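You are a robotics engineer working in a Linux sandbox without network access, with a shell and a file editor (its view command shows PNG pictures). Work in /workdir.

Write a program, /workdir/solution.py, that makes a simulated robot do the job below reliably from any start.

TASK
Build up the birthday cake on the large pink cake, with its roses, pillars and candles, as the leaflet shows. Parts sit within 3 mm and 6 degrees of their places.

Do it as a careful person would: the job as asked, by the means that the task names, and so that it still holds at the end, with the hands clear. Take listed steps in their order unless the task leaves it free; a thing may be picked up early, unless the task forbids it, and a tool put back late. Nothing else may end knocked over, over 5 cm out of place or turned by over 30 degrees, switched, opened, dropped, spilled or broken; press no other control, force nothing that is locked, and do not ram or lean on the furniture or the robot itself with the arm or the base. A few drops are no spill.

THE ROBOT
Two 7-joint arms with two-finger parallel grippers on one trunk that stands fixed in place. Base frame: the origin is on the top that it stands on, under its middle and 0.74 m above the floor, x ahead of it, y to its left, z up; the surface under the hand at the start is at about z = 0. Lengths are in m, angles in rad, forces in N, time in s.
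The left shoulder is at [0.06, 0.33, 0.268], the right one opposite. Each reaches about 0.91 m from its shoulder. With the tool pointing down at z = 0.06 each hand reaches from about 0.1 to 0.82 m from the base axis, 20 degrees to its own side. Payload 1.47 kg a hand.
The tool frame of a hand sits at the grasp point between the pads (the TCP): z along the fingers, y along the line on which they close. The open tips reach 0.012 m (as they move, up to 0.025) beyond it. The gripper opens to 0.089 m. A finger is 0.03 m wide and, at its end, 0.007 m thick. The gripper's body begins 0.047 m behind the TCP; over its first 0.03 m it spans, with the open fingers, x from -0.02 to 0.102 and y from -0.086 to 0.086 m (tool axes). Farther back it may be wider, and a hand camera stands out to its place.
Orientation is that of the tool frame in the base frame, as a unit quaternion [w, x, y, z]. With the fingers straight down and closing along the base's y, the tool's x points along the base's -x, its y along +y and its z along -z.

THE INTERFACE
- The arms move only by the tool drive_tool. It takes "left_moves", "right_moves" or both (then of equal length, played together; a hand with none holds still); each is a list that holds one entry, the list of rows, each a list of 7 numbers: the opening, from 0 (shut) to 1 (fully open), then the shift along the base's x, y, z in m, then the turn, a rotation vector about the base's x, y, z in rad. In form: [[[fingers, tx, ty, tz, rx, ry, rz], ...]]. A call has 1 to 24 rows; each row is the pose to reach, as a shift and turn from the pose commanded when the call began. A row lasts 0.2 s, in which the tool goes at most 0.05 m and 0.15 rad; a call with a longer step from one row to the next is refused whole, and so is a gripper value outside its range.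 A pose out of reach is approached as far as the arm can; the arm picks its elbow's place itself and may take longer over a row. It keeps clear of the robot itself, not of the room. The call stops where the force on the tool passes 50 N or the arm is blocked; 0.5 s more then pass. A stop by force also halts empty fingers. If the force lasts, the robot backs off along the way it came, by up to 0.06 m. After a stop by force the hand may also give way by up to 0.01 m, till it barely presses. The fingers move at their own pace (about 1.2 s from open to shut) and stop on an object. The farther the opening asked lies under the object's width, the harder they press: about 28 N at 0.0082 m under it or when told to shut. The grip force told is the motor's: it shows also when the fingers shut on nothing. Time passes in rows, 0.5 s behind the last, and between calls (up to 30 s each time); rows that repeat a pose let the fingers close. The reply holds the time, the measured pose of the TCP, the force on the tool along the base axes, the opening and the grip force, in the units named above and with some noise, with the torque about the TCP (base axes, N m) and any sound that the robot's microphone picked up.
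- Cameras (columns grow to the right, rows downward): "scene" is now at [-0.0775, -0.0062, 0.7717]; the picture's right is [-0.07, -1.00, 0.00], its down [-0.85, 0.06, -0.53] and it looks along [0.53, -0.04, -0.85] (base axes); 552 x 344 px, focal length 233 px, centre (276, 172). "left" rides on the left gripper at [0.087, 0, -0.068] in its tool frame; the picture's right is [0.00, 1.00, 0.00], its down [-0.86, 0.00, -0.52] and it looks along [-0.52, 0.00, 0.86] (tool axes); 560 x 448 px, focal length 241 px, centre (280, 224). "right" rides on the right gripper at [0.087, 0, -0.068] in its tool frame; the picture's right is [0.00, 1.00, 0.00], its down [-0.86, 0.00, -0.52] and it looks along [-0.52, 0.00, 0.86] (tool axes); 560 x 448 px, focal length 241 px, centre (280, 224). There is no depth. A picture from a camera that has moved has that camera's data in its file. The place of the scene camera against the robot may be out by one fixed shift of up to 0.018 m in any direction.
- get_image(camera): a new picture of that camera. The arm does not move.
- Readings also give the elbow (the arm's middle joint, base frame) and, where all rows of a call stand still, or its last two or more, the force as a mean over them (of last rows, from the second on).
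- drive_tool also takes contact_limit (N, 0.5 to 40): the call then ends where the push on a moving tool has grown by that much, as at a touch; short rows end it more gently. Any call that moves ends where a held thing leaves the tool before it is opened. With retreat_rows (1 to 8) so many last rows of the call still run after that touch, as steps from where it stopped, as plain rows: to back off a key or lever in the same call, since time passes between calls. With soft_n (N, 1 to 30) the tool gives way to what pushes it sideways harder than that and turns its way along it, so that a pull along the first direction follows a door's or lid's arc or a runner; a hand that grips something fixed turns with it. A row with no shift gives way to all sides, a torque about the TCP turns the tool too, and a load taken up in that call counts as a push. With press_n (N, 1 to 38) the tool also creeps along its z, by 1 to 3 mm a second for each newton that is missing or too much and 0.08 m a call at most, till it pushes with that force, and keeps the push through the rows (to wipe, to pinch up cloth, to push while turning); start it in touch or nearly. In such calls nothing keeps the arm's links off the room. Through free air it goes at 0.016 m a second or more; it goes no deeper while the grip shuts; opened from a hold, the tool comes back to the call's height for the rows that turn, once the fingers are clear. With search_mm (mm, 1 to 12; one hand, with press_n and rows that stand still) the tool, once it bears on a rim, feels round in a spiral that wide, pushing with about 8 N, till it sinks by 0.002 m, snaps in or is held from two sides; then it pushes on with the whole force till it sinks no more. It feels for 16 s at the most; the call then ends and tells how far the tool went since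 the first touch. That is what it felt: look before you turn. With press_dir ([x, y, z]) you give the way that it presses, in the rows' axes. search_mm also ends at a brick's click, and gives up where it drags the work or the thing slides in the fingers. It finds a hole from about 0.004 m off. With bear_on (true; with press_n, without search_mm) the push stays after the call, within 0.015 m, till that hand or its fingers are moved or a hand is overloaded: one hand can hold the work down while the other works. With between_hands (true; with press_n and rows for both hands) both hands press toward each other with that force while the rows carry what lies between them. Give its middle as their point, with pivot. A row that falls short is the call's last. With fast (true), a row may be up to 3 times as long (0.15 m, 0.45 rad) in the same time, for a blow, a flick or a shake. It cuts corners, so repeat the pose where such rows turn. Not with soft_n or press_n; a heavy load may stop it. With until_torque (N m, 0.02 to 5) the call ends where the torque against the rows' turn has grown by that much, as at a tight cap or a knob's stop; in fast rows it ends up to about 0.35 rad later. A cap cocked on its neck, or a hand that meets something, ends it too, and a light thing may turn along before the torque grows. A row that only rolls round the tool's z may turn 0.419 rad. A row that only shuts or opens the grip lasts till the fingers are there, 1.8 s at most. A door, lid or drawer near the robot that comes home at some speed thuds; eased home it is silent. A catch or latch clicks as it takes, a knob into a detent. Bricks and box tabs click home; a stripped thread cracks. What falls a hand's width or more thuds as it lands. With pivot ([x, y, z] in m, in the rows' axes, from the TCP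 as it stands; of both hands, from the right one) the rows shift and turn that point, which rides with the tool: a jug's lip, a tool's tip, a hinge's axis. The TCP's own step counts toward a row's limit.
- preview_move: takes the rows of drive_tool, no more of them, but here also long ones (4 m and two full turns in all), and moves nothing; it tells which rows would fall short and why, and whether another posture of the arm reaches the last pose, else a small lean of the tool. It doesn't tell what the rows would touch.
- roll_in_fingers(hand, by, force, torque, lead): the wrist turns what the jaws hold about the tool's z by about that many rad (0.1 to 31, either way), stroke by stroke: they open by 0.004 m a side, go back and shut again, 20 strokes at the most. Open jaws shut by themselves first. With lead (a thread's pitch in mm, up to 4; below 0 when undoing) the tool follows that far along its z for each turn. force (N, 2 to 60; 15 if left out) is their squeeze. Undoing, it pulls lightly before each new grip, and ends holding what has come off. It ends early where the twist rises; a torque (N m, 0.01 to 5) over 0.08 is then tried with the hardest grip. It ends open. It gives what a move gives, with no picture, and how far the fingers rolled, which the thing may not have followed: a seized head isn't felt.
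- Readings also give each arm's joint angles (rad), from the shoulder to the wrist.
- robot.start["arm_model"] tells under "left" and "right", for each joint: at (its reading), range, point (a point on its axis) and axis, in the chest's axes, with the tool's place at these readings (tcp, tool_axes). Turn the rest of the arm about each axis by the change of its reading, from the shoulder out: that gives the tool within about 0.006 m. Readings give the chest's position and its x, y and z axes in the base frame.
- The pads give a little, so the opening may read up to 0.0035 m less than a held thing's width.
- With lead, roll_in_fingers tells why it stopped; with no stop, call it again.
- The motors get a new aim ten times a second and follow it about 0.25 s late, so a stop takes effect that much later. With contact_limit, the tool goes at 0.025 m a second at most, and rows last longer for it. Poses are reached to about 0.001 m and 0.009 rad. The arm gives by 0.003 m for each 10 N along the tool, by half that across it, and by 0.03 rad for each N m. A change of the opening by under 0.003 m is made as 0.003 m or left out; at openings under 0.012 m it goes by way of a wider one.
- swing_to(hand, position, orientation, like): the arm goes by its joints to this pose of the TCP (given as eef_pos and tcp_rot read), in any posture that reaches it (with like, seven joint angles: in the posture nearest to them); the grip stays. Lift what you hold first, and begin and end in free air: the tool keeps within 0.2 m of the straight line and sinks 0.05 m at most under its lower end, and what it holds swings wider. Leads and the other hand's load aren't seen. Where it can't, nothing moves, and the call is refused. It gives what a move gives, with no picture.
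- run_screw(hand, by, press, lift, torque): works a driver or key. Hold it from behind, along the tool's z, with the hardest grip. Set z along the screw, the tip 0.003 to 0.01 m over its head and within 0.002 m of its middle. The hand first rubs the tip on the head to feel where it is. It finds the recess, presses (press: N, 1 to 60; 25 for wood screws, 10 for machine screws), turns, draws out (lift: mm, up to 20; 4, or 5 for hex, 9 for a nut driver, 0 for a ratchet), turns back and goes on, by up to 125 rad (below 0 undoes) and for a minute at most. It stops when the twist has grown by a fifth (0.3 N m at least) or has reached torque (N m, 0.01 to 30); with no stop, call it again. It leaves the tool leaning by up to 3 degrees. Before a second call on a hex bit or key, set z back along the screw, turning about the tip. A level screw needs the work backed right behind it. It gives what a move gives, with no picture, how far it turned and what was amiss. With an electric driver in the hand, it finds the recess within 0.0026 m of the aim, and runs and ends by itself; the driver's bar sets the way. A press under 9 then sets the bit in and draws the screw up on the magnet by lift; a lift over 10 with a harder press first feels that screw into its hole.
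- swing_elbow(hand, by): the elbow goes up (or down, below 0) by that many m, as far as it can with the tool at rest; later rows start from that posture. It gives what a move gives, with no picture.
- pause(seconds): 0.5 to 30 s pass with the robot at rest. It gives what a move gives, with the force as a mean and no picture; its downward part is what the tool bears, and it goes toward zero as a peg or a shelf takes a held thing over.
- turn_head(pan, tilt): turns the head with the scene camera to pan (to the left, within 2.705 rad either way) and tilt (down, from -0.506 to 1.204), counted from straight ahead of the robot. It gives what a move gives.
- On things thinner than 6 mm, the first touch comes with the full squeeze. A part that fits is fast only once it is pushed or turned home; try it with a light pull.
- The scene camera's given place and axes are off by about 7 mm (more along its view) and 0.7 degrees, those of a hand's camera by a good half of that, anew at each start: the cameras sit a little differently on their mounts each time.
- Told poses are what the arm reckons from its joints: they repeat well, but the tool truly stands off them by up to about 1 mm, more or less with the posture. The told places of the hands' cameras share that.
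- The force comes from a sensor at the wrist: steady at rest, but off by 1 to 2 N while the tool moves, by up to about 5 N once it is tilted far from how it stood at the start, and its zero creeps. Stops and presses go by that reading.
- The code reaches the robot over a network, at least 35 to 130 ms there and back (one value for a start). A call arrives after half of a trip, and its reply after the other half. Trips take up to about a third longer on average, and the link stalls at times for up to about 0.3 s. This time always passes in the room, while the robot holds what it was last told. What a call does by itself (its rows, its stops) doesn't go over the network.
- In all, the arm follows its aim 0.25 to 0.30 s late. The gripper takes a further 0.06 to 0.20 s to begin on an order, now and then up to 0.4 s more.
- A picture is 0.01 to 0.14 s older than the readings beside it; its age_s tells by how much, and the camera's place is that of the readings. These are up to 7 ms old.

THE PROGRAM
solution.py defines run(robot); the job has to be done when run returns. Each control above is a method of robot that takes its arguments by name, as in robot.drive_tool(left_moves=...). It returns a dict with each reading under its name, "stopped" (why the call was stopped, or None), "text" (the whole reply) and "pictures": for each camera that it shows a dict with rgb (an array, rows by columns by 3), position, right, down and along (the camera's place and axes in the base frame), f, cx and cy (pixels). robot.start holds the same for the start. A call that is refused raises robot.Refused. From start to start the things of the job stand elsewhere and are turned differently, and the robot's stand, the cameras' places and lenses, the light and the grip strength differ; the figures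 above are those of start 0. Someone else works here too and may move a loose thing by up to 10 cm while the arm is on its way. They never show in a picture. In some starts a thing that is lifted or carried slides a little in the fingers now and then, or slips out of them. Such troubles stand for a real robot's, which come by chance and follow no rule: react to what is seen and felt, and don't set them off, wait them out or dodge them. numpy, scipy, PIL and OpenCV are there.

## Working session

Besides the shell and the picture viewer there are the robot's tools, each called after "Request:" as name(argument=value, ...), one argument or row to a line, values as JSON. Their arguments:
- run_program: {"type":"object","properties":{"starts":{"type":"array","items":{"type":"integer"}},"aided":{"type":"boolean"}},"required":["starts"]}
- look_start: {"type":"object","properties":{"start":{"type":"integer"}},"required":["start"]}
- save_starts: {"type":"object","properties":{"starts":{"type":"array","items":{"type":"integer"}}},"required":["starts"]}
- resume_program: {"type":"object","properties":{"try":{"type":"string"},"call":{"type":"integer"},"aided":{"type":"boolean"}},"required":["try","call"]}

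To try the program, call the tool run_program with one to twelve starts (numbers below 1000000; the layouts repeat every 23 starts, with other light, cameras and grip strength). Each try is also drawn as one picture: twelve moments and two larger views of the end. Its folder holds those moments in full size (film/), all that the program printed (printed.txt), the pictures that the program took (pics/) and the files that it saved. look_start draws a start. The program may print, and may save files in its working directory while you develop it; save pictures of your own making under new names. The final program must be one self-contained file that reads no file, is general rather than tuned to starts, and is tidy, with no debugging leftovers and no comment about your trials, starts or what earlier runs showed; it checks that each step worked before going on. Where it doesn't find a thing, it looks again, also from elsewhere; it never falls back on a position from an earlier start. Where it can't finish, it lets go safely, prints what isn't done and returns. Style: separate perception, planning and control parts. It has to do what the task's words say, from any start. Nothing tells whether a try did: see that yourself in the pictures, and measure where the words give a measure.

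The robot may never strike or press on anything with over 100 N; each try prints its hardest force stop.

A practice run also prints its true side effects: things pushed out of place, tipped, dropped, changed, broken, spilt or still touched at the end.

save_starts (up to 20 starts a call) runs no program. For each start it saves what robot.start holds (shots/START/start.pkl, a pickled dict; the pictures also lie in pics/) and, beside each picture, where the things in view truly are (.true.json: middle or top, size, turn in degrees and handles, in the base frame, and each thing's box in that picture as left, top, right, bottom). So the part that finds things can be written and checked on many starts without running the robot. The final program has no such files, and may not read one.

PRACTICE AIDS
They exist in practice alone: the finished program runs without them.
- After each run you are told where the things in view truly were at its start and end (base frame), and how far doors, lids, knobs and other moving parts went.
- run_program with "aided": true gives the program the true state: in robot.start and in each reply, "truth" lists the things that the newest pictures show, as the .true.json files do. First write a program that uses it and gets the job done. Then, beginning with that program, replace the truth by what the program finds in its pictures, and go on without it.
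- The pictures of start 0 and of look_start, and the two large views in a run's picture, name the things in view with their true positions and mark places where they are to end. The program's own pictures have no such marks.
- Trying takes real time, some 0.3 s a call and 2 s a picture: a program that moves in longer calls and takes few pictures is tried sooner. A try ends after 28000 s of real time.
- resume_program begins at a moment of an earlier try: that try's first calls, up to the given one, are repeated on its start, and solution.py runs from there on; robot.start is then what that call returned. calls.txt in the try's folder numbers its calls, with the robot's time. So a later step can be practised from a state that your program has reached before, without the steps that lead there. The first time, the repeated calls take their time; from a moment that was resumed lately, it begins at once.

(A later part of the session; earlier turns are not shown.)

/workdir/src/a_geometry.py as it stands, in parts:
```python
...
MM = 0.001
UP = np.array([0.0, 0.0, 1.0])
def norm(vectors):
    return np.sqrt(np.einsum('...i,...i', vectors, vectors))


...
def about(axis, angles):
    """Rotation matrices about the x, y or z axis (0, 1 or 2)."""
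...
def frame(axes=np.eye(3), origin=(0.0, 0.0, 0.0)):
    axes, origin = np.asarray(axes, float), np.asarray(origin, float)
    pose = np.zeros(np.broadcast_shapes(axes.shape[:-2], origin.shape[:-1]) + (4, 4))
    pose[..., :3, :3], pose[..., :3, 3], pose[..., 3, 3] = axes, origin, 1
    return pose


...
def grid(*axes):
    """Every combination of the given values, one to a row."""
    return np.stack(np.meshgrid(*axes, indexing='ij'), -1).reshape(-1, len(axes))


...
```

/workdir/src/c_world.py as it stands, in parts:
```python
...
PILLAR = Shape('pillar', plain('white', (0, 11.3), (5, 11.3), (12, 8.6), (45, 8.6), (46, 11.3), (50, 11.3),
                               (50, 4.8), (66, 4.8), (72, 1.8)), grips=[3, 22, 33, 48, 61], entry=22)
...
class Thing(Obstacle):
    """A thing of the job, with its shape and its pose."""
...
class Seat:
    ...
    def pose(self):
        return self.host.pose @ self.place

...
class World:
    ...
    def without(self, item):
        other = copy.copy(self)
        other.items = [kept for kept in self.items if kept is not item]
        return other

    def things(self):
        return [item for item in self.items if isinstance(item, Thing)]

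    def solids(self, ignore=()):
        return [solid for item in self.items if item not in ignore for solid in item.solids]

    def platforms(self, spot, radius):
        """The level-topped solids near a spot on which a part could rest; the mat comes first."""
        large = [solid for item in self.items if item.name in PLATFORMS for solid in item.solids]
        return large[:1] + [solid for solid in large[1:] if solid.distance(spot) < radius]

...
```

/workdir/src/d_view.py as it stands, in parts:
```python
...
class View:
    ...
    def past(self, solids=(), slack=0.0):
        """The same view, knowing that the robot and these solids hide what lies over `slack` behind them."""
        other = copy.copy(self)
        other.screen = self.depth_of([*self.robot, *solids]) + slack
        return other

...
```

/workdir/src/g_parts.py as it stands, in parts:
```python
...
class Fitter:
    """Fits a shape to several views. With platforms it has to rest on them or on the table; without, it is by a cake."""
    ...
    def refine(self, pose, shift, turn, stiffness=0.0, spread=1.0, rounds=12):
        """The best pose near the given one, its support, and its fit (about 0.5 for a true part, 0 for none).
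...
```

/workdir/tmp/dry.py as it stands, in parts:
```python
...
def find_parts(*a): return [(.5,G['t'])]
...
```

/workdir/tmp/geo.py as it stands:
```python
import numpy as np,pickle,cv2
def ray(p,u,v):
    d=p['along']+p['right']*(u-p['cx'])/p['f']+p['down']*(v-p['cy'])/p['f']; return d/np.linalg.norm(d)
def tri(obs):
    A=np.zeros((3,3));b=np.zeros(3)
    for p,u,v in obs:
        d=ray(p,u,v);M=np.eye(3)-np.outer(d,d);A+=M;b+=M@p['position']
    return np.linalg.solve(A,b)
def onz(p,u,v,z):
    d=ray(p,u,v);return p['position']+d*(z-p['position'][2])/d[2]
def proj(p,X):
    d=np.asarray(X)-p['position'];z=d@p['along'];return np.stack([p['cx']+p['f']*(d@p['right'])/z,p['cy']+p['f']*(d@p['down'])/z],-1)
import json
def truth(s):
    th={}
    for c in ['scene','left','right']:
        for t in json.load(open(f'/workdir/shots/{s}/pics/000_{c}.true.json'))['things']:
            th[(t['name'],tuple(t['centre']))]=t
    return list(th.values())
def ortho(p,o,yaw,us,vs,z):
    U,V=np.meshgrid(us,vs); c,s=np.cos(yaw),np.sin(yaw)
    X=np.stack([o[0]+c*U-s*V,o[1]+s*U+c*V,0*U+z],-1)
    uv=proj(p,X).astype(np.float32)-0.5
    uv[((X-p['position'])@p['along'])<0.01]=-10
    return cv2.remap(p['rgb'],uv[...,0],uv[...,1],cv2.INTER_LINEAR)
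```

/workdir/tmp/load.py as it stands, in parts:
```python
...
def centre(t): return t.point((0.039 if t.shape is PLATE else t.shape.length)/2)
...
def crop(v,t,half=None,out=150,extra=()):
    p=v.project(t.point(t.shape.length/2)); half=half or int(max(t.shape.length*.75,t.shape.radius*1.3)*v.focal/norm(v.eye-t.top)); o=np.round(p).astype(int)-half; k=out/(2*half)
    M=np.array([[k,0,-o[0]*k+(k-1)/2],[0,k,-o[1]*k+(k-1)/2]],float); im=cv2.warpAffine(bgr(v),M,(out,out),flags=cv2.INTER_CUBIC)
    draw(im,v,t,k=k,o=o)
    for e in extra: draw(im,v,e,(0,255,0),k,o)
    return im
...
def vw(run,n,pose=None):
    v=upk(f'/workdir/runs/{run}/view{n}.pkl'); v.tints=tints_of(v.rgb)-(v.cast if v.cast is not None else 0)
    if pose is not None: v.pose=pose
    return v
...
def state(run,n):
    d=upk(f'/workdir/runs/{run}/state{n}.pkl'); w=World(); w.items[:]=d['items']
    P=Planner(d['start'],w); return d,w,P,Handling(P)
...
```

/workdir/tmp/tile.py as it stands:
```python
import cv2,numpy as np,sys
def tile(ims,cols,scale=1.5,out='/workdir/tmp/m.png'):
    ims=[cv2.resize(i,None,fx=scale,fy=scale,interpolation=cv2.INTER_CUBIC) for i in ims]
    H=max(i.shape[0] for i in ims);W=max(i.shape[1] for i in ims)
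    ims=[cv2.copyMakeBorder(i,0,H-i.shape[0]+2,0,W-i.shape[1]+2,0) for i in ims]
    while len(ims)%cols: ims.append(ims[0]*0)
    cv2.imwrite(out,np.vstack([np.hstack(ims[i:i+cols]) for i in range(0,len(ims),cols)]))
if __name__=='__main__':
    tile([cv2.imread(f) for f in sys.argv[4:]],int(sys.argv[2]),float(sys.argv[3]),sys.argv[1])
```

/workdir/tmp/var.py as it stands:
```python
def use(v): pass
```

```bash
cd /workdir; cat src/c_world.py; cat tmp/load.py; cat tmp/lg.sh; cat tmp/t36.py
```

```text
# ======================================================================================
# Models: the things of the job
# ======================================================================================

class Shape:
    """A body of revolution. Its frame lies in the middle of its top, with z down its axis.

    The profile lists (depth, radius, colour of the surface that follows), and the holes in
    its top are (x, y, radius), all in millimetres. A part is pinched at one of the depths in
    `grips`, and its lowest end goes into its seat by the length `entry`; `feet` may stand out below the body.
    """

    def __init__(self, name, profile, holes=(), grips=(), entry=0, feet=0):
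        self.name, self.grips, self.entry, self.feet = name, np.array(grips) * MM, entry * MM, feet * MM
        self.depths, self.radii = np.array([row[:2] for row in profile], float).T * MM
        self.colours = [row[2] for row in profile]
        self.length, self.radius = self.depths[-1], self.radii.max()
        levels = np.linspace(0, self.length, 100)
        self.middle = np.average(levels, weights=self.radius_at(levels) ** 2)
        holes = np.array(holes, float).reshape(-1, 3) * MM
        self.holes, self.bores = holes * [1, 1, 0], holes[:, 2]

    def radius_at(self, depths):
        return np.interp(depths, self.depths, self.radii, 0, 0)

    def balls(self, pose):
        """Balls (x, y, z, radius) that roughly fill the body at a pose."""
        found = []
        for start, end, radius, _ in self.sections():
            size = min(radius, 9 * MM)
            across = np.linspace(size - radius, radius - size, int(np.ceil(radius / size * 1.5 - 0.5)))
            centres = grid(across, across, np.linspace(start, end, 2 + int((end - start) / size)))
            centres = centres[norm(centres[:, :2]) < radius - size / 2]
            found.append(np.c_[transform(pose, centres), np.full(len(centres), size)])
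        return np.vstack(found)

    def sections(self):
        """Cylinders (from, to, radius, colour) that cover the body."""
        found = []
        for i in np.flatnonzero(np.diff(self.depths) > 0):
            start, end, radius = self.depths[i], self.depths[i + 1], self.radii[i:i + 2].max()
            if found and abs(found[-1][2] - radius) < 1.3 * MM:
                start, radius = found[-1][0], max(radius, found.pop()[2])
            found.append((start, end, radius, self.colours[i]))
        return found


def rose(colour):
    head = [(0, 2.5), (1, 5), (3.2, 7.7), (6.6, 11), (14, 11), (17, 8.2)]
    stem = [(17, 2.9), (34, 2.9), (37, 1.7)]
    return Shape(colour + ' rose', [(*row, colour) for row in head] + [(*row, 'white') for row in stem],
                 grips=[10, 29], entry=20)


def plain(colour, *profile):
    return [(*row, colour) for row in profile]


def ring_of_holes(count, radius, first, bore):
    return [(*(radius * direction(np.radians(first + 360 * i / count)))[:2], bore) for i in range(count)]


ROSES = {colour: rose(colour) for colour in ('red', 'yellow')}
PILLAR = Shape('pillar', plain('white', (0, 11.3), (5, 11.3), (12, 8.6), (45, 8.6), (46, 11.3), (50, 11.3),
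                               (50, 4.8), (66, 4.8), (72, 1.8)), grips=[3, 22, 33, 48, 61], entry=22)
HOLDER = Shape('holder', plain('gold', (0, 8.3), (14.5, 7.7), (15, 3), (31, 3), (33, 2)), grips=[7, 26], entry=18)
CANDLE = Shape('candle', plain('blue', (0, 2.5), (4, 4.5), (55, 4.5), (57, 3.5)), grips=[14, 24], entry=12)
PLATE = Shape('plate', plain('white', (0, 3), (3, 6), (25, 6), (25, 55.5), (30, 55.5)), grips=[9, 14], entry=9, feet=9)
FOOT = Shape('foot', plain('white', (0, 5), (5, 4.6), (9, 2.5)))
BIG_CAKE = Shape('large cake', plain('pink', (0, 97), (73, 97)) + plain('gold', (73, 115), (77, 115)),
                 ring_of_holes(6, 75, 0, 3.7) + ring_of_holes(4, 40, 45, 5.6))
SMALL_CAKE = Shape('small cake', plain('white', (0, 53), (51, 53)) + plain('gold', (51, 72), (55, 72)),
                   ring_of_holes(4, 30, 45, 3.7), entry=25)

# The grey board, seen from below. Its racks are (x of each hole, y, height above the table, bore).
MAT_HALF = np.array([0.42, 0.15, 0.005])
MAT_TOP = 2 * MAT_HALF[2]
RACKS = [(range(-375, -264, 55), 110, 32, 3.7), (range(-375, -264, 55), 50, 32, 3.7),
         (range(-365, -199, 55), -110, 34, 5.6), (range(170, 306, 45), 55, 30, 3.7),
         (range(215, 366, 50), 115, 26, 5.0)]
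BOARD = Shape('board', plain('grey', (0, 1), (32, 1)), [(x, y, bore) for xs, y, _, bore in RACKS[:4] for x in xs])
STAND_PLACE, STAND_RADIUS, STAND_TOP = np.array([0.29, -0.06, 0]), 36 * MM, 38 * MM

# The leaflet: a sheet on a stand. It leans back by the first angle, or by the second if it lies on its back.
SHEET_HALF = np.array([0, 0.21, 0.1485])
SHEET_LEANS = np.radians([26.8, 50.7])

FEET = BIG_CAKE.holes[6:] + UP * PLATE.length
PLATFORMS = ('board', BIG_CAKE.name, PLATE.name, SMALL_CAKE.name)


def upright(origin, yaw=0.0):
    """The pose of a shape that stands with its top at the origin."""
    return frame(about(2, yaw) @ about(0, np.pi), origin)


class Obstacle:
    """Anything that the arms keep clear of."""

    def __init__(self, name, solids, colour=None):
        self.name, self.colour = name, colour
        self.fill(solids)

    def solids_of(self, *colours):
        return self.solids if self.colour in colours else []

    def fill(self, solids):
        self.solids = solids
        self.centre = np.mean([solid.centre for solid in solids], 0)
        self.reach = max(norm(solid.centre - self.centre) + solid.reach for solid in solids)
        self.summit = max(99 - solid.distance(solid.centre * [1, 1, 0] + 99 * UP) for solid in solids)

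    def distance(self, points):
        return np.min([solid.distance(points) for solid in self.solids], 0)


class Thing(Obstacle):
    """A thing of the job, with its shape and its pose."""

    def __init__(self, shape, pose):
        self.name, self.shape = shape.name, shape
        self.place(pose)

    def place(self, pose):
        self.pose, self.top, self.axis = pose, pose[:3, 3], pose[:3, 2]
        self.middle = self.point(self.shape.middle)
        self.fill([Cylinder(self.point(a), self.axis, b - a, r) for a, b, r, _ in self.shape.sections()])

    def point(self, depth):
        return self.top + self.axis * depth

    def solids_of(self, *colours):
        return [solid for solid, section in zip(self.solids, self.shape.sections()) if section[3] in colours]

    def holes(self):
        return transform(self.pose, self.shape.holes)


class Seat:
    """The place of a part: its top lies `height` above the top of the host, over one of its holes or its middle."""

    def __init__(self, shape, host, hole, height):
        self.shape, self.host, self.hole, self.part = shape, host, hole, None
        self.place = frame(origin=(0 if hole is None else host.shape.holes[hole]) - UP * height * MM)

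    @property
    def pose(self):
        return self.host.pose @ self.place

    def shift(self, shift):
        self.place = inverse(self.host.pose) @ shifted(self.pose, shift)

    @property
    def mouth(self):
        """Where the part's lowest end goes in."""
        return self.pose[:3, 3] - UP * (self.shape.length + self.shape.feet - self.shape.entry)


def seats_of(cake, small):
    """The seats of all parts, in the leaflet's steps."""
    return [[Seat(ROSES[('red', 'yellow')[hole % 2]], cake, hole, 17) for hole in range(6)],
            [Seat(PILLAR, cake, hole, 50) for hole in range(6, 10)],
            [Seat(PLATE, cake, None, 80)],
            [Seat(SMALL_CAKE, cake, None, 110)],
            [Seat(HOLDER, small, hole, 15) for hole in range(4)],
            [Seat(CANDLE, small, hole, 60) for hole in range(4)]]


def board_at(pose):
    """The board with its racks and the small cake's stand."""
    table = BOARD.length
    blocks = [((0, 0, table - MAT_HALF[2]), MAT_HALF)]
    for xs, y, height, _ in RACKS:
        blocks.append((np.array([np.mean(xs), y, table / MM - height / 2]) * MM,
                       np.array([np.ptp(xs) / 2 + 18, 14.5, height / 2]) * MM))
    foot = transform(pose, STAND_PLACE[None])[0] * [1, 1, 0]
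    solids = [Box(pose @ frame(origin=centre), half) for centre, half in blocks]
    return Obstacle('board', solids + [Cylinder(foot, UP, STAND_TOP, STAND_RADIUS)])


def leaflet_at(sheet):
    """The leaflet with the stand behind it; the sheet's pose lies in its middle, with x the way it faces."""
    ridge = transform(sheet, SHEET_HALF[None] * [0, 0, 1])[0]
    back = -unit(sheet[:3, 0] * [1, 1, 0])
    heel = ridge * [1, 1, 0] + back * 0.06
    rear = frame(axes_along(ridge - heel, back), (ridge + heel) / 2)
    return Obstacle('leaflet', [Box(sheet @ frame(origin=(-3 * MM, 0, 0)), SHEET_HALF + 4 * MM),
                                Box(rear @ frame(origin=(-0.03, 0, -0.02)), (0.03, 0.17, ridge[2] / 2 - 0.02)),
                                Box(frame(axes_along(UP, back), heel - back * 0.09), (0.095, 0.21, 6 * MM))], 'white')


def level_under(points, platforms):
    """The height of the highest platform over or under each point; the table is at 0."""
    level = np.zeros(points.shape[:-1])
    for solid in platforms:
        within = solid.distance(points * [1, 1, 0] + solid.centre * UP) < 0
        level = np.maximum(level, within * (solid.centre[2] + np.ravel(solid.half)[-1]))
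    return level


# Where the leaflet may stand, till it has been found: out on the table, or in front of the robot.
UNSEEN = [Obstacle('far', [Box(frame(origin=(0.73, 0, 0)), (0.5, 1.2, 0.27))]),
          Obstacle('near', [Box(frame(origin=(0.25, -0.04, 0)), (0.12, 0.21, 0.27))])]


class World:
    """What is known to stand on the table."""

    ROOM = 30 * MM

    def __init__(self):
        self.items = []
        self.reset()

    def reset(self):
        self.items[:] = [Obstacle('head post', HEAD_POST), *UNSEEN]

    def add(self, item):
        self.items.append(item)
        return item

    def without(self, item):
        other = copy.copy(self)
        other.items = [kept for kept in self.items if kept is not item]
        return other

    def things(self):
        return [item for item in self.items if isinstance(item, Thing)]

    def solids(self, ignore=()):
        return [solid for item in self.items if item not in ignore for solid in item.solids]

    def platforms(self, spot, radius):
        """The level-topped solids near a spot on which a part could rest; the mat comes first."""
        large = [solid for item in self.items if item.name in PLATFORMS for solid in item.solids]
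        return large[:1] + [solid for solid in large[1:] if solid.distance(spot) < radius]

    def mat(self):
        return next(item for item in self.items if item.name == 'board').solids[0]

    def room(self, points, ignore):
        """How far each point is from all that stands on the table or the mat."""
        mat = self.mat()
        return np.min([solid.distance(points) for solid in self.solids(ignore) if solid is not mat], 0)

    def clearance(self, centres, radii, ignore=()):
        """The least gap, up to ROOM, between each set of balls (n, m, 3) and the world."""
        points, radii = centres.reshape(-1, 3), np.broadcast_to(radii, centres.shape[:2]).ravel()
        gaps = np.minimum(points[:, 2] - np.minimum(radii, 0.06), self.ROOM)
        bottoms = points[:, 2] - radii - self.ROOM
        for item in self.items:
            if item in ignore:
                continue
            low = np.flatnonzero(bottoms < item.summit)
            near = low[norm(points[low] - item.centre) < item.reach + self.ROOM + radii[low]]
            if len(near):
                gaps[near] = np.minimum(gaps[near], item.distance(points[near]) - radii[near])
        return gaps.reshape(centres.shape[:2]).min(1)


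import glob,pickle,time,sys,json
exec(''.join(open(f).read() for f in sorted(glob.glob('/workdir/src/[a-x]_*.py'))))
np.set_printoptions(precision=4,suppress=True,linewidth=170)
sys.path.insert(0,'/workdir/tmp')
from tile import tile
from geo import truth
def start(s): return pickle.load(open(f'/workdir/shots/{s}/start.pkl','rb'))
def data(path):
    d=pickle.load(open(path,'rb')); V=[]
    for x in d['views']:
        v=View.__new__(View); v.__dict__.update(x); V.append(v); v.tints=tints_of(v.rgb)
        v.robot=[Box(p,h) if n=='Box' else Ball(p[:3,3],h) for n,p,h in v.robot] if isinstance(v.robot,list) else []
    d['views']=V; return d
def bgr(v): return np.ascontiguousarray(v.rgb[:,:,::-1])
SURV={int(p.split('start')[1].split('/')[0]):p for p in glob.glob('/workdir/runs/011_start*/data.pkl')}
def alltruth(d,s=None):
    T={}
    for v in d['views']:
        for t in v.truth or []: T[(t['name'],tuple(t['centre']))]=t
    return list(T.values())
def readtool(v):
    i=0 if v.hand=='left' else 1; n=len(v.robot)//2
    return v.robot[i*n+17].pose@inverse(hand_boxes(0.0888)[0][0].pose)
def calibrated(s):
    import os
    d=data(SURV[s]); V=[v for v in d['views'] if v.hand]; f=f'/workdir/tmp/cal{s}.pkl'
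    for v in V: v.tool=frame(v.tool[:3,:3],readtool(v)[:3,3])
    if not os.path.exists(f):
        S=[v.past() for v in V]
        pose,m,ok=calibrate(S,find_pink_disc(S,d['mat']))
        for v in V: v.pose=v.tool@m[v.hand]
        if not first_hole_is_red([v.past() for v in V],pose): pose=pose@frame(about(2,np.pi))
        pickle.dump((pose,m),open(f,'wb'))
    d['cake'],d['mounts']=pickle.load(open(f,'rb'))
    for v in V: v.pose=v.tool@d['mounts'][v.hand]
    d['hand']=V; d['scenes']=[View(d['start']['pictures']['scene']),d['views'][-1]]; d['truth']=alltruth(d)
    return d

def laid(s):
    d=calibrated(s); board,lf,casts=pickle.load(open(f'/workdir/tmp/lay{s}.pkl','rb'))
    for v in d['hand']: v.tints=v.tints-casts[v.hand].astype(np.float32)
    w=World(); del w.items[1:]; w.add(board_at(board)); w.add(leaflet_at(lf)); w.add(Thing(BIG_CAKE,d['cake']))
    c=transform(board,STAND_PLACE[None])[0]*[1,1,0]+UP*0.093
    sp,fit=match_holes([v.past() for v in d['hand']],SMALL_CAKE,upright(c),0.02,np.radians(np.arange(0,90,1.0)))
    w.add(Thing(SMALL_CAKE,sp)); d.update(world=w,board=board,leaflet=lf,small=sp,smallfit=fit); return d
KEY={'red rose':'red sugar','yellow rose':'yellow sugar','pillar':'pillar','holder':'holder','candle':'twist','plate':'separator'}
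def centre(t): return t.point((0.039 if t.shape is PLATE else t.shape.length)/2)
def match(t,T):
    c=centre(t); T=[x for x in T if KEY[t.name] in x['name']]
    if not T: return None,np.ones(3),0
    x=min(T,key=lambda x:norm(c-x['centre'])); return x,c-x['centre'],np.degrees(angle_between(t.axis,-UP))-x['tilt']
def draw(im,v,t,col=(255,0,255),k=1,o=(0,0)):
    ol=outline_of(t.shape); tw=v.eye-t.top; i=int(round(angle_between(tw,t.axis)/ol.STEP))
    for p in v.project(t.top+ol.points[i,:48]@axes_along(t.axis,tw).T): cv2.circle(im,tuple(np.round(((p-o+.5)*k-.5)*16).astype(int)),12,col,-1,cv2.LINE_AA,4)
def crop(v,t,half=None,out=150,extra=()):
    p=v.project(t.point(t.shape.length/2)); half=half or int(max(t.shape.length*.75,t.shape.radius*1.3)*v.focal/norm(v.eye-t.top)); o=np.round(p).astype(int)-half; k=out/(2*half)
    M=np.array([[k,0,-o[0]*k+(k-1)/2],[0,k,-o[1]*k+(k-1)/2]],float); im=cv2.warpAffine(bgr(v),M,(out,out),flags=cv2.INTER_CUBIC)
    draw(im,v,t,k=k,o=o)
    for e in extra: draw(im,v,e,(0,255,0),k,o)
    return im
_dev=open('/workdir/tmp/dev.py').read()
SHAPES={s.name:s for s in (PLATE,*ROSES.values(),CANDLE,PILLAR,HOLDER,BIG_CAKE,SMALL_CAKE,FOOT,BOARD)}
class Upk(pickle.Unpickler):
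    def persistent_load(s,p): return SHAPES[p[1]] if p[0]=='shape' else globals()[p[1]] if p[0]=='class' else None
def upk(p): return Upk(open(p,'rb')).load()
def vw(run,n,pose=None):
    v=upk(f'/workdir/runs/{run}/view{n}.pkl'); v.tints=tints_of(v.rgb)-(v.cast if v.cast is not None else 0)
    if pose is not None: v.pose=pose
    return v
def views_of(run): return sorted(int(p.split('view')[1][:-4]) for p in glob.glob(f'/workdir/runs/{run}/view*.pkl'))
def state(run,n):
    d=upk(f'/workdir/runs/{run}/state{n}.pkl'); w=World(); w.items[:]=d['items']
    P=Planner(d['start'],w); return d,w,P,Handling(P)
def desc(m): return None if m is None else f'{m.hand[0]} {"E" if abs(m.hold[1,2])>.7 else "b"}{np.degrees(np.arctan2(m.hold[0,2],m.hold[2,2])):.0f} t{np.degrees(angle_between(m.tool[:3,2],-UP)):.0f} w{m.opening*1000:.0f} c{m.cost:.1f}'
# usage: lg.sh run from to
awk -v a=$2 -v b=$3 '/^   #/{n=substr($1,2)+0} n>=a && n<=b' /workdir/runs/$1/log.txt | grep -vE ' pause | get_image |^\* found' | sed -E 's/ q=\[[^]]*\]//g;s/rt=[0-9]* cpu=[0-9.]* t=[0-9.]* *//;s/drive_tool/drv/;s/contact_limit/cl/;s/ +/ /g;s/stopped in row ([0-9]+).*changed by/r\1/;s/swing_to (left|right) err=[^]]*\] dq=[0-9.]*/sw \1/' | cut -c1-${4:-150}
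exec(open('/workdir/tmp/load.py').read())
run=sys.argv[1]; ims=[]
for n in map(int,sys.argv[2:]):
    v=vw(run,n); ims.append(bgr(v))
cv2.imwrite('/workdir/tmp/m.png',np.hstack(ims))
```

```bash
cd /workdir; bash tmp/lg.sh 019_start18 525 596 170 | grep -v '#.* drv' | head -70; ls runs/019_start18 | grep -E 'held|state' | tr '\n' ' '
```

```text
 #525 sw left p=[0.4768, 0.1612, 0.1618] F=[-0.4, 0.4, -0.5] w=0.0369
* offset right 524 [0.7 0.7 0. ] 0.53 0.97 d=0.16 el=36
* offset left 527 [ 0.8 -0.3 -0.4] 0.59 1.43 d=0.15 el=40
* held at [0.5 0.081 0.141] err [-0.3 -0.1 0.3] tilt 2/2 fit 0.46 moved [ 0.4 -0.7 -1.1] 1.9
* pressed, short 0.1
* offset left 536 [-0.3 -0.2 0.4] 0.56 0.44 d=0.15 el=40
* offset right 537 [-0.1 0.1 0.1] 0.54 0.89 d=0.18 el=44
* height 0.3 0.52
* SEATED pillar at [0.501 0.081 0.101] err [-1.1 -0.1 0. ] tilt 0/0
== STATE 537 pillar 1 t=844.7 rt=1238
* plan pillar None > None
* NOTE drag
* dragplan (np.float64(5.012427135135957), np.float64(0.0), array([ 0.0933, -0.0933, 0. ]))
 #539 sw right p=[0.5623, -0.3314, 0.0994] F=[-0.6, 0.6, 0.3] w=0.0
== STATE 543 pillar 1 t=864.2 rt=1264
* inspect pillar at [ 0.582 -0.347 0.022] err [ 5. -5.4 0.8] tilt 90/90
 #544 sw right p=[0.5629, -0.3445, 0.1055] F=[-0.4, 0.2, -0.1] w=0.0
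 #547 sw right p=[0.5541, -0.3297, 0.1033] F=[-0.4, 0.8, 0.6] w=0.0
* -> at [ 0.577 -0.341 0.022] err [0.4 1.1 0.8] tilt 90/90 [546, 549]
* plan pillar None > None
* NOTE drag
* dragplan (np.float64(5.223219872917366), np.float64(0.009), array([ 0.0849, -0.0849, 0. ]))
 #551 sw right p=[0.5594, -0.3307, 0.1022] F=[-0.2, 0.2, -0.7] w=0.0099
== STATE 555 pillar 1 t=889.8 rt=1299
* inspect pillar at [ 0.611 -0.371 0.022] err [36.9 -8.3 2.8] tilt 90/103
 #556 sw right p=[0.5923, -0.3801, 0.1043] F=[-0.6, 0.1, 0.0] w=0.0093
 #559 sw right p=[0.6058, -0.3689, 0.1062] F=[-0.2, 0.3, 1.0] w=0.0093
* -> at [ 0.554 -0.355 0.014] err [-20.2 7.5 -4.6] tilt 78/103 [558, 561]
* plan pillar r b-80 t2 w29 c3.5 > r b-80 t80 w32 c4.0
 #563 sw right p=[0.5742, -0.3601, 0.0927] F=[-0.3, 0.6, 0.2] w=0.0291
* check at [ 0.554 -0.356 0.015] err [-20.3 7.4 -4.4] tilt 79/103 565
 #572 sw right p=[0.5595, -0.02, 0.31] F=[-1.3, -0.3, 0.7] w=0.0228
 #573 sw right p=[0.446, 0.0301, 0.1951] F=[-0.9, 0.0, 0.7] w=0.0228
 #577 sw left p=[0.4218, 0.1314, 0.1373] F=[-0.6, 0.6, -0.3] w=0.0369
* offset right 576 [-0.9 -0.3 -0.4] 0.57 1.08 d=0.19 el=69
* offset left 579 [ 0.1 -0.2 0.1] 0.54 1.47 d=0.15 el=40
* held at [0.461 0.043 0.144] err [ -0.2 0.3 -21.8] tilt 1/178 fit 0.36 moved [0.8 0.9 0.9] 0.6
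 #580 sw right p=[0.4484, 0.0244, 0.1944] F=[-1.0, -0.5, 0.2] w=0.0228
 #584 sw left p=[0.4209, 0.1304, 0.1371] F=[-0.6, 0.3, -0.2] w=0.0369
* offset right 583 [ 0.2 -0.2 -0. ] 0.54 0.98 d=0.19 el=68
* offset left 586 [ 0.7 -0. -0.4] 0.54 1.47 d=0.15 el=40
* held at [0.459 0.042 0.143] err [ 0.1 0.9 -21.9] tilt 0/177 fit 0.34 moved [-0.2 -0. 0.1] 0.4
* pressed, short -0.2
* offset left 595 [ 0.2 -0.1 -0. ] 0.48 0.45 d=0.15 el=40
* offset right 596 [-0.6 -0. -0.1] 0.25 0.27 d=0.22 el=70
* height 0.5 0.4
* SEATED pillar at [0.459 0.042 0.101] err [ -1.8 -1.2 -22. ] tilt 0/180
held1024.pkl held106.pkl held1060.pkl held1097.pkl held1132.pkl held142.pkl held177.pkl held214.pkl held232.pkl held346.pkl held382.pkl held450.pkl held488.pkl held527.pkl held579.pkl held586.pkl held633.pkl held643.pkl held653.pkl held675.pkl held879.pkl held913.pkl held950.pkl held986.pkl state1000.pkl state1034.pkl state1070.pkl state1108.pkl state1156.pkl state117.pkl state152.pkl state188.pkl state262.pkl state281.pkl state297.pkl state322.pkl state358.pkl state395.pkl state419.pkl state460.pkl state500.pkl state537.pkl state543.pkl state555.pkl state57.pkl state599.pkl state698.pkl state745.pkl state765.pkl state786.pkl state807.pkl state81.pkl state828.pkl state853.pkl state889.pkl state925.pkl state960.pkl 
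```

```bash
cd /workdir; cat tmp/t24.py; cat tmp/t28.py; cat tmp/t21.py; cat tmp/sum.py
```

```text
exec(open('/workdir/tmp/t22.py').read().replace("if __name__=='__main__':","if 0:"))
import os
def fit3(shape,views,pose,tool,random,ks,ss,margin):
    fitter=Fitter(shape,views,random)
    pad=tool[:3,3]+tool[:3,2]*(finger_reach(0.02)-8*MM); pad=pose[:3,3]+pose[:3,2]*np.clip((pad-pose[:3,3])@pose[:3,2],0,shape.length)
    R=tool[:3,:3]; side=np.cross(R[:,1],pose[:3,2])
    def un(v):
        turns=rotation(v[:,3:4]*R[:,1]+v[:,4:5]*side)
        return pad+turns@(pose[:3,3]-pad)+v[:,:3]@R.T,turns@pose[:3,2]
    tight=np.array([.8*MM,.5*MM,.8*MM,.02,.012]); loose=np.array([3*MM,.5*MM,3*MM,.15,.012])
    def sc(v,sig,k,spread=1.0): return fitter.support(*un(v),spread)[0]-k*norm(v/sig)**2
    sl=grid(np.arange(-4,5)*2*MM,[0],np.arange(-4,5)*2*MM,np.radians(np.arange(-40,41,4)),[0])
    b=sl[sc(sl,loose,ss,1.6).argmax()]
    kept=search(lambda v:sc(v,tight,ks),np.zeros(5),tight,random,8)
    slid=search(lambda v:sc(v,loose,ss),b,tight*[1.3,1,1.3,2,1],random,10)
    g=slid[1]-kept[1]; v=(slid if g>margin else kept)[0]
    t,a=un(v[None]); tot,seen=fitter.support(t,a)
    return frame(axes_along(a[0],pose[:3,0]),t[0]),tot[0]/(seen[0]+.35),g
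C=[]
for name,d,V,x in cases():
    t=Thing(d['shape'],d['prior'])
    if t.shape is not PLATE and x['tilt']<=2 and norm((centre(t)-x['centre']))<2.5*MM or name.endswith(':847'):
        if name.endswith(':847'): x=dict(centre=centre(t))
        C.append((name,d,[v.past([s for i in d['items'] for s in i.solids]) for v in V],x,t))
print(len(C))
for A in eval(sys.argv[1]):
  print(A)
  for grp in ('rose','pillar','holder','candle'):
    e0=[];e1=[];g0=[];f=[];bad=[];pr=[]; rng=np.random.default_rng(1)
    for name,d,V,x,t in [c for c in C if grp in c[4].name][::(2 if grp=='rose' else 1)]:
        sh=t.shape; tool=V[0].tool; tip=lambda p:p[:3,3]+p[:3,2]*sh.length
        ref=np.array(x['centre'])-UP*sh.length/2; pr.append(norm((tip(t.pose)-ref)[:2])*1000)
        p,fit,g=fit3(sh,V,t.pose,tool,rng,*A); e0.append([norm((tip(p)-ref)[:2])*1000,np.degrees(angle_between(p[:3,2],-UP))]); g0.append(g); f.append(fit)
        for k in range(2):
            pad=t.point(.01); R=rotation(tool[:3,1]*rng.choice([-1,1])*rng.uniform(.1,.4)); dx=tool[:3,[0,2]]@rng.normal(0,2*MM,2)
            q=frame(R@t.pose[:3,:3],pad+R@(t.top-pad)+dx)
            p,fit,g=fit3(sh,V,q,tool,rng,*A); e1.append([norm((tip(p)-ref)[:2])*1000,np.degrees(angle_between(p[:3,2],-UP))])
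    P=lambda a,q=(50,90,100):np.round(np.percentile(a,q,axis=0).T,2 if np.max(a)<.9 else 1).tolist()
    print(' ',grp,len(e0),'prior',P(pr),'true',P(e0),'gain',P(g0),'fit',P(f,(0,10,50)),'slid',P(e1))
# variants of the evidence, on close inspections
exec(open('/workdir/tmp/insp.py').read())
exec(open('/workdir/tmp/var.py').read())
C=[c for c in inspections() if c[1].shape is not PLATE]; rng=np.random.default_rng(0)
import random; random.seed(0); C=[c for c in C if c[1].shape is PILLAR or abs(c[1].axis[2])<.9 or random.random()<.0]
def cells(c,half,h,step): 
    s=[np.arange(-half,half,step)]*2; return (c*[1,1,0]+grid(*s,h)).reshape(len(s[0]),len(s[0]),len(h),3)
for var in sys.argv[1:]:
    use(var); F={}; bad=[]; N=[]; E=[]
    for name,t,w,V,T in C:
        x,e,dt=match(t,T); sh=t.shape
        if norm(e)>.02: continue
        r=find_parts(sh,V,cells(t.middle,.02+sh.radius,t.middle[2]+np.arange(-5,6)*4*MM,4*MM),w,0,rng,[t.middle])
        if not r: bad.append(f'{name}:none'); continue
        x,e,dt=match(r[0][1],T); F.setdefault(sh.name,[]).append(r[0][0]); E.append(norm(e)*1000)
        if norm(e)>.002 or abs(dt)>8: bad.append(f'{name}{sh.name[0]}:{norm(e)*1000:.0f}/{dt:.0f}/{r[0][0]:.2f}')
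        if sh is PILLAR:
            c=t.middle+direction(rng.uniform(0,7))*.075; w.add(t)
            r=find_parts(sh,V,cells(c,.02+sh.radius,t.middle[2]+np.arange(-5,6)*4*MM,4*MM),w,0,rng,[c]); w.items.remove(t); N.append(r[0][0] if r else 0)
    print(var,len(E),{k:np.round(np.percentile(f,[0,10,50]),2).tolist() for k,f in F.items()},'err',np.round(np.percentile(E,[50,90]),2),'false',np.round(np.sort(N)[-4:],2),*bad,flush=True)
exec(open('/workdir/tmp/load.py').read())
rows=[]
for a in sys.argv[1:]:
    run,n=a.split(':'); d=upk(f'/workdir/runs/{run}/held{n}.pkl'); row=[]
    for k,p in d['views']:
        v=vw(run,k,p); t=Thing(d['shape'],d['prior']); half=int(max(t.shape.length*.95,t.shape.radius*1.3)*v.focal/norm(v.eye-t.top))
        row.append(crop(v,t,half,300,[Thing(d['shape'],d['pose'])]))
    rows.append(np.hstack(row))
if len(rows)%2: rows.append(rows[0]*0)
cv2.imwrite('/workdir/tmp/m.png',np.vstack([np.hstack(rows[i:i+2]) for i in range(0,len(rows),2)]))
import sys,re,glob
for f in sorted(glob.glob(f'/workdir/runs/{sys.argv[1]}_start*/log.txt'),key=lambda p:int(p.split('start')[1].split('/')[0])):
    if len(sys.argv)>2 and f.split('start')[1].split('/')[0] not in sys.argv[2:]: continue
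    out=[];n=0;last=None;rep=0
    for l in open(f):
        m=re.match(r'   #(\d+)',l); w=None
        if m:
            n=m.group(1)
            if 'STOPPED' in l and 'contact_limit' not in l: w='HARDSTOP'
            elif 'STOPPED' in l: w='touch'+re.search(r'limit=([\d]+)',l).group(1)
        elif 'REFUSED' in l: w='refused'
        elif l.startswith('!! TROUBLE'): w='['+l[11:].strip()[:46]+']'
        elif l.startswith('* plan') and '> None' in l: w='lay'
        elif l.startswith('* SEATED'):
            k=l.split()[2]; w=k[0] if k not in('plate',) else 'PLATE'
        elif l.startswith('* TAMP'): w='tamp'
        elif l.startswith('* MOVED'): w='MOVED('+l.split()[2]+')'
        elif l.startswith('* held'):
            m=re.search(r'err \[(.*?)\] tilt (\d+)/(\d+) fit ([-\d.]+)',l)
            if m:
                e=max(abs(float(x)) for x in m.group(1).split())
                if e>1.6 or int(m.group(2))>5 or int(m.group(3))>5 or float(m.group(4))<.2: w=f'held({e},{m.group(2)}/{m.group(3)},{m.group(4)})'
        elif l.startswith('Traceback'): w='END'
        elif l.startswith('* NOTE'): w=l[7:].strip()
        if w:
            if len(w)==1 or w=='PLATE': out.append(w)
            elif w in [o.split('@')[0] for o in out[-3:]] and w[0]=='[': out[-1]+='+'
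            else: out.append(f'{w}@{n}')
    print(f.split('/')[-2][9:]+':',' '.join(out))
```

```bash
cd /workdir; cat > tmp/t50.py <<'E'
exec(open('/workdir/tmp/load.py').read())
run='019_start18'
d,w,P,H=state(run,555)
t=[x for x in w.things() if x.shape is PILLAR and x.middle[2]<.05][0]
V=[vw(run,n) for n in (558,561,565)]
T=[x for x in V[0].truth if 'pillar' in x['name'] and x['centre'][2]<.05]; print(T)
rng=np.random.default_rng(0)
def cells(c,half,h,step): 
    s=[np.arange(-half,half,step)]*2; return (c*[1,1,0]+grid(*s,h)).reshape(len(s[0]),len(s[0]),len(h),3)
r=find_parts(PILLAR,V[:2],cells(t.middle,.02+t.shape.radius,t.middle[2]+np.arange(-5,6)*4*MM,4*MM),w.without(t),0,rng,[t.middle])
print([(round(f,2),centre(x),x.axis) for f,x in r])
s=r[0][1]
W=[v.past(w.solids([t])) for v in V[:2]]
F=Fitter(PILLAR,W,rng,w.platforms(t.middle,.08))
fl=s.pose@frame(about(0,np.pi),UP*0.05)
p,tot,fit=F.refine(fl,1.5*MM,.12); print(tot,fit,F.refine(s.pose,1.5*MM,.12)[1:],centre(Thing(PILLAR,p)),p[:3,2])
ims=[crop(v,s,int(.07*v.focal/norm(v.eye-s.middle)),450,[Thing(PILLAR,p)]) for v in V]
cv2.imwrite('tmp/m.png',np.hstack(ims))
E
OMP_NUM_THREADS=1 python3 tmp/t50.py
```

```text
[{'name': 'spiked cake pillar', 'centre': [0.574, -0.363, 0.019], 'size': [0.023, 0.023, 0.072], 'yaw': -79.0, 'tilt': 103, 'foot_top_z': [-0.004, 0.042]}]
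[(np.float64(0.43), array([ 0.5741, -0.3622,  0.0194]), array([ 0.9211, -0.3165,  0.2268]))]
0.8099401189726576 0.31048081189386073 (np.float64(1.1200341621448537), np.float64(0.45703771806929444)) [ 0.5537 -0.3558  0.0145] [-0.9335  0.3009 -0.1951]
```

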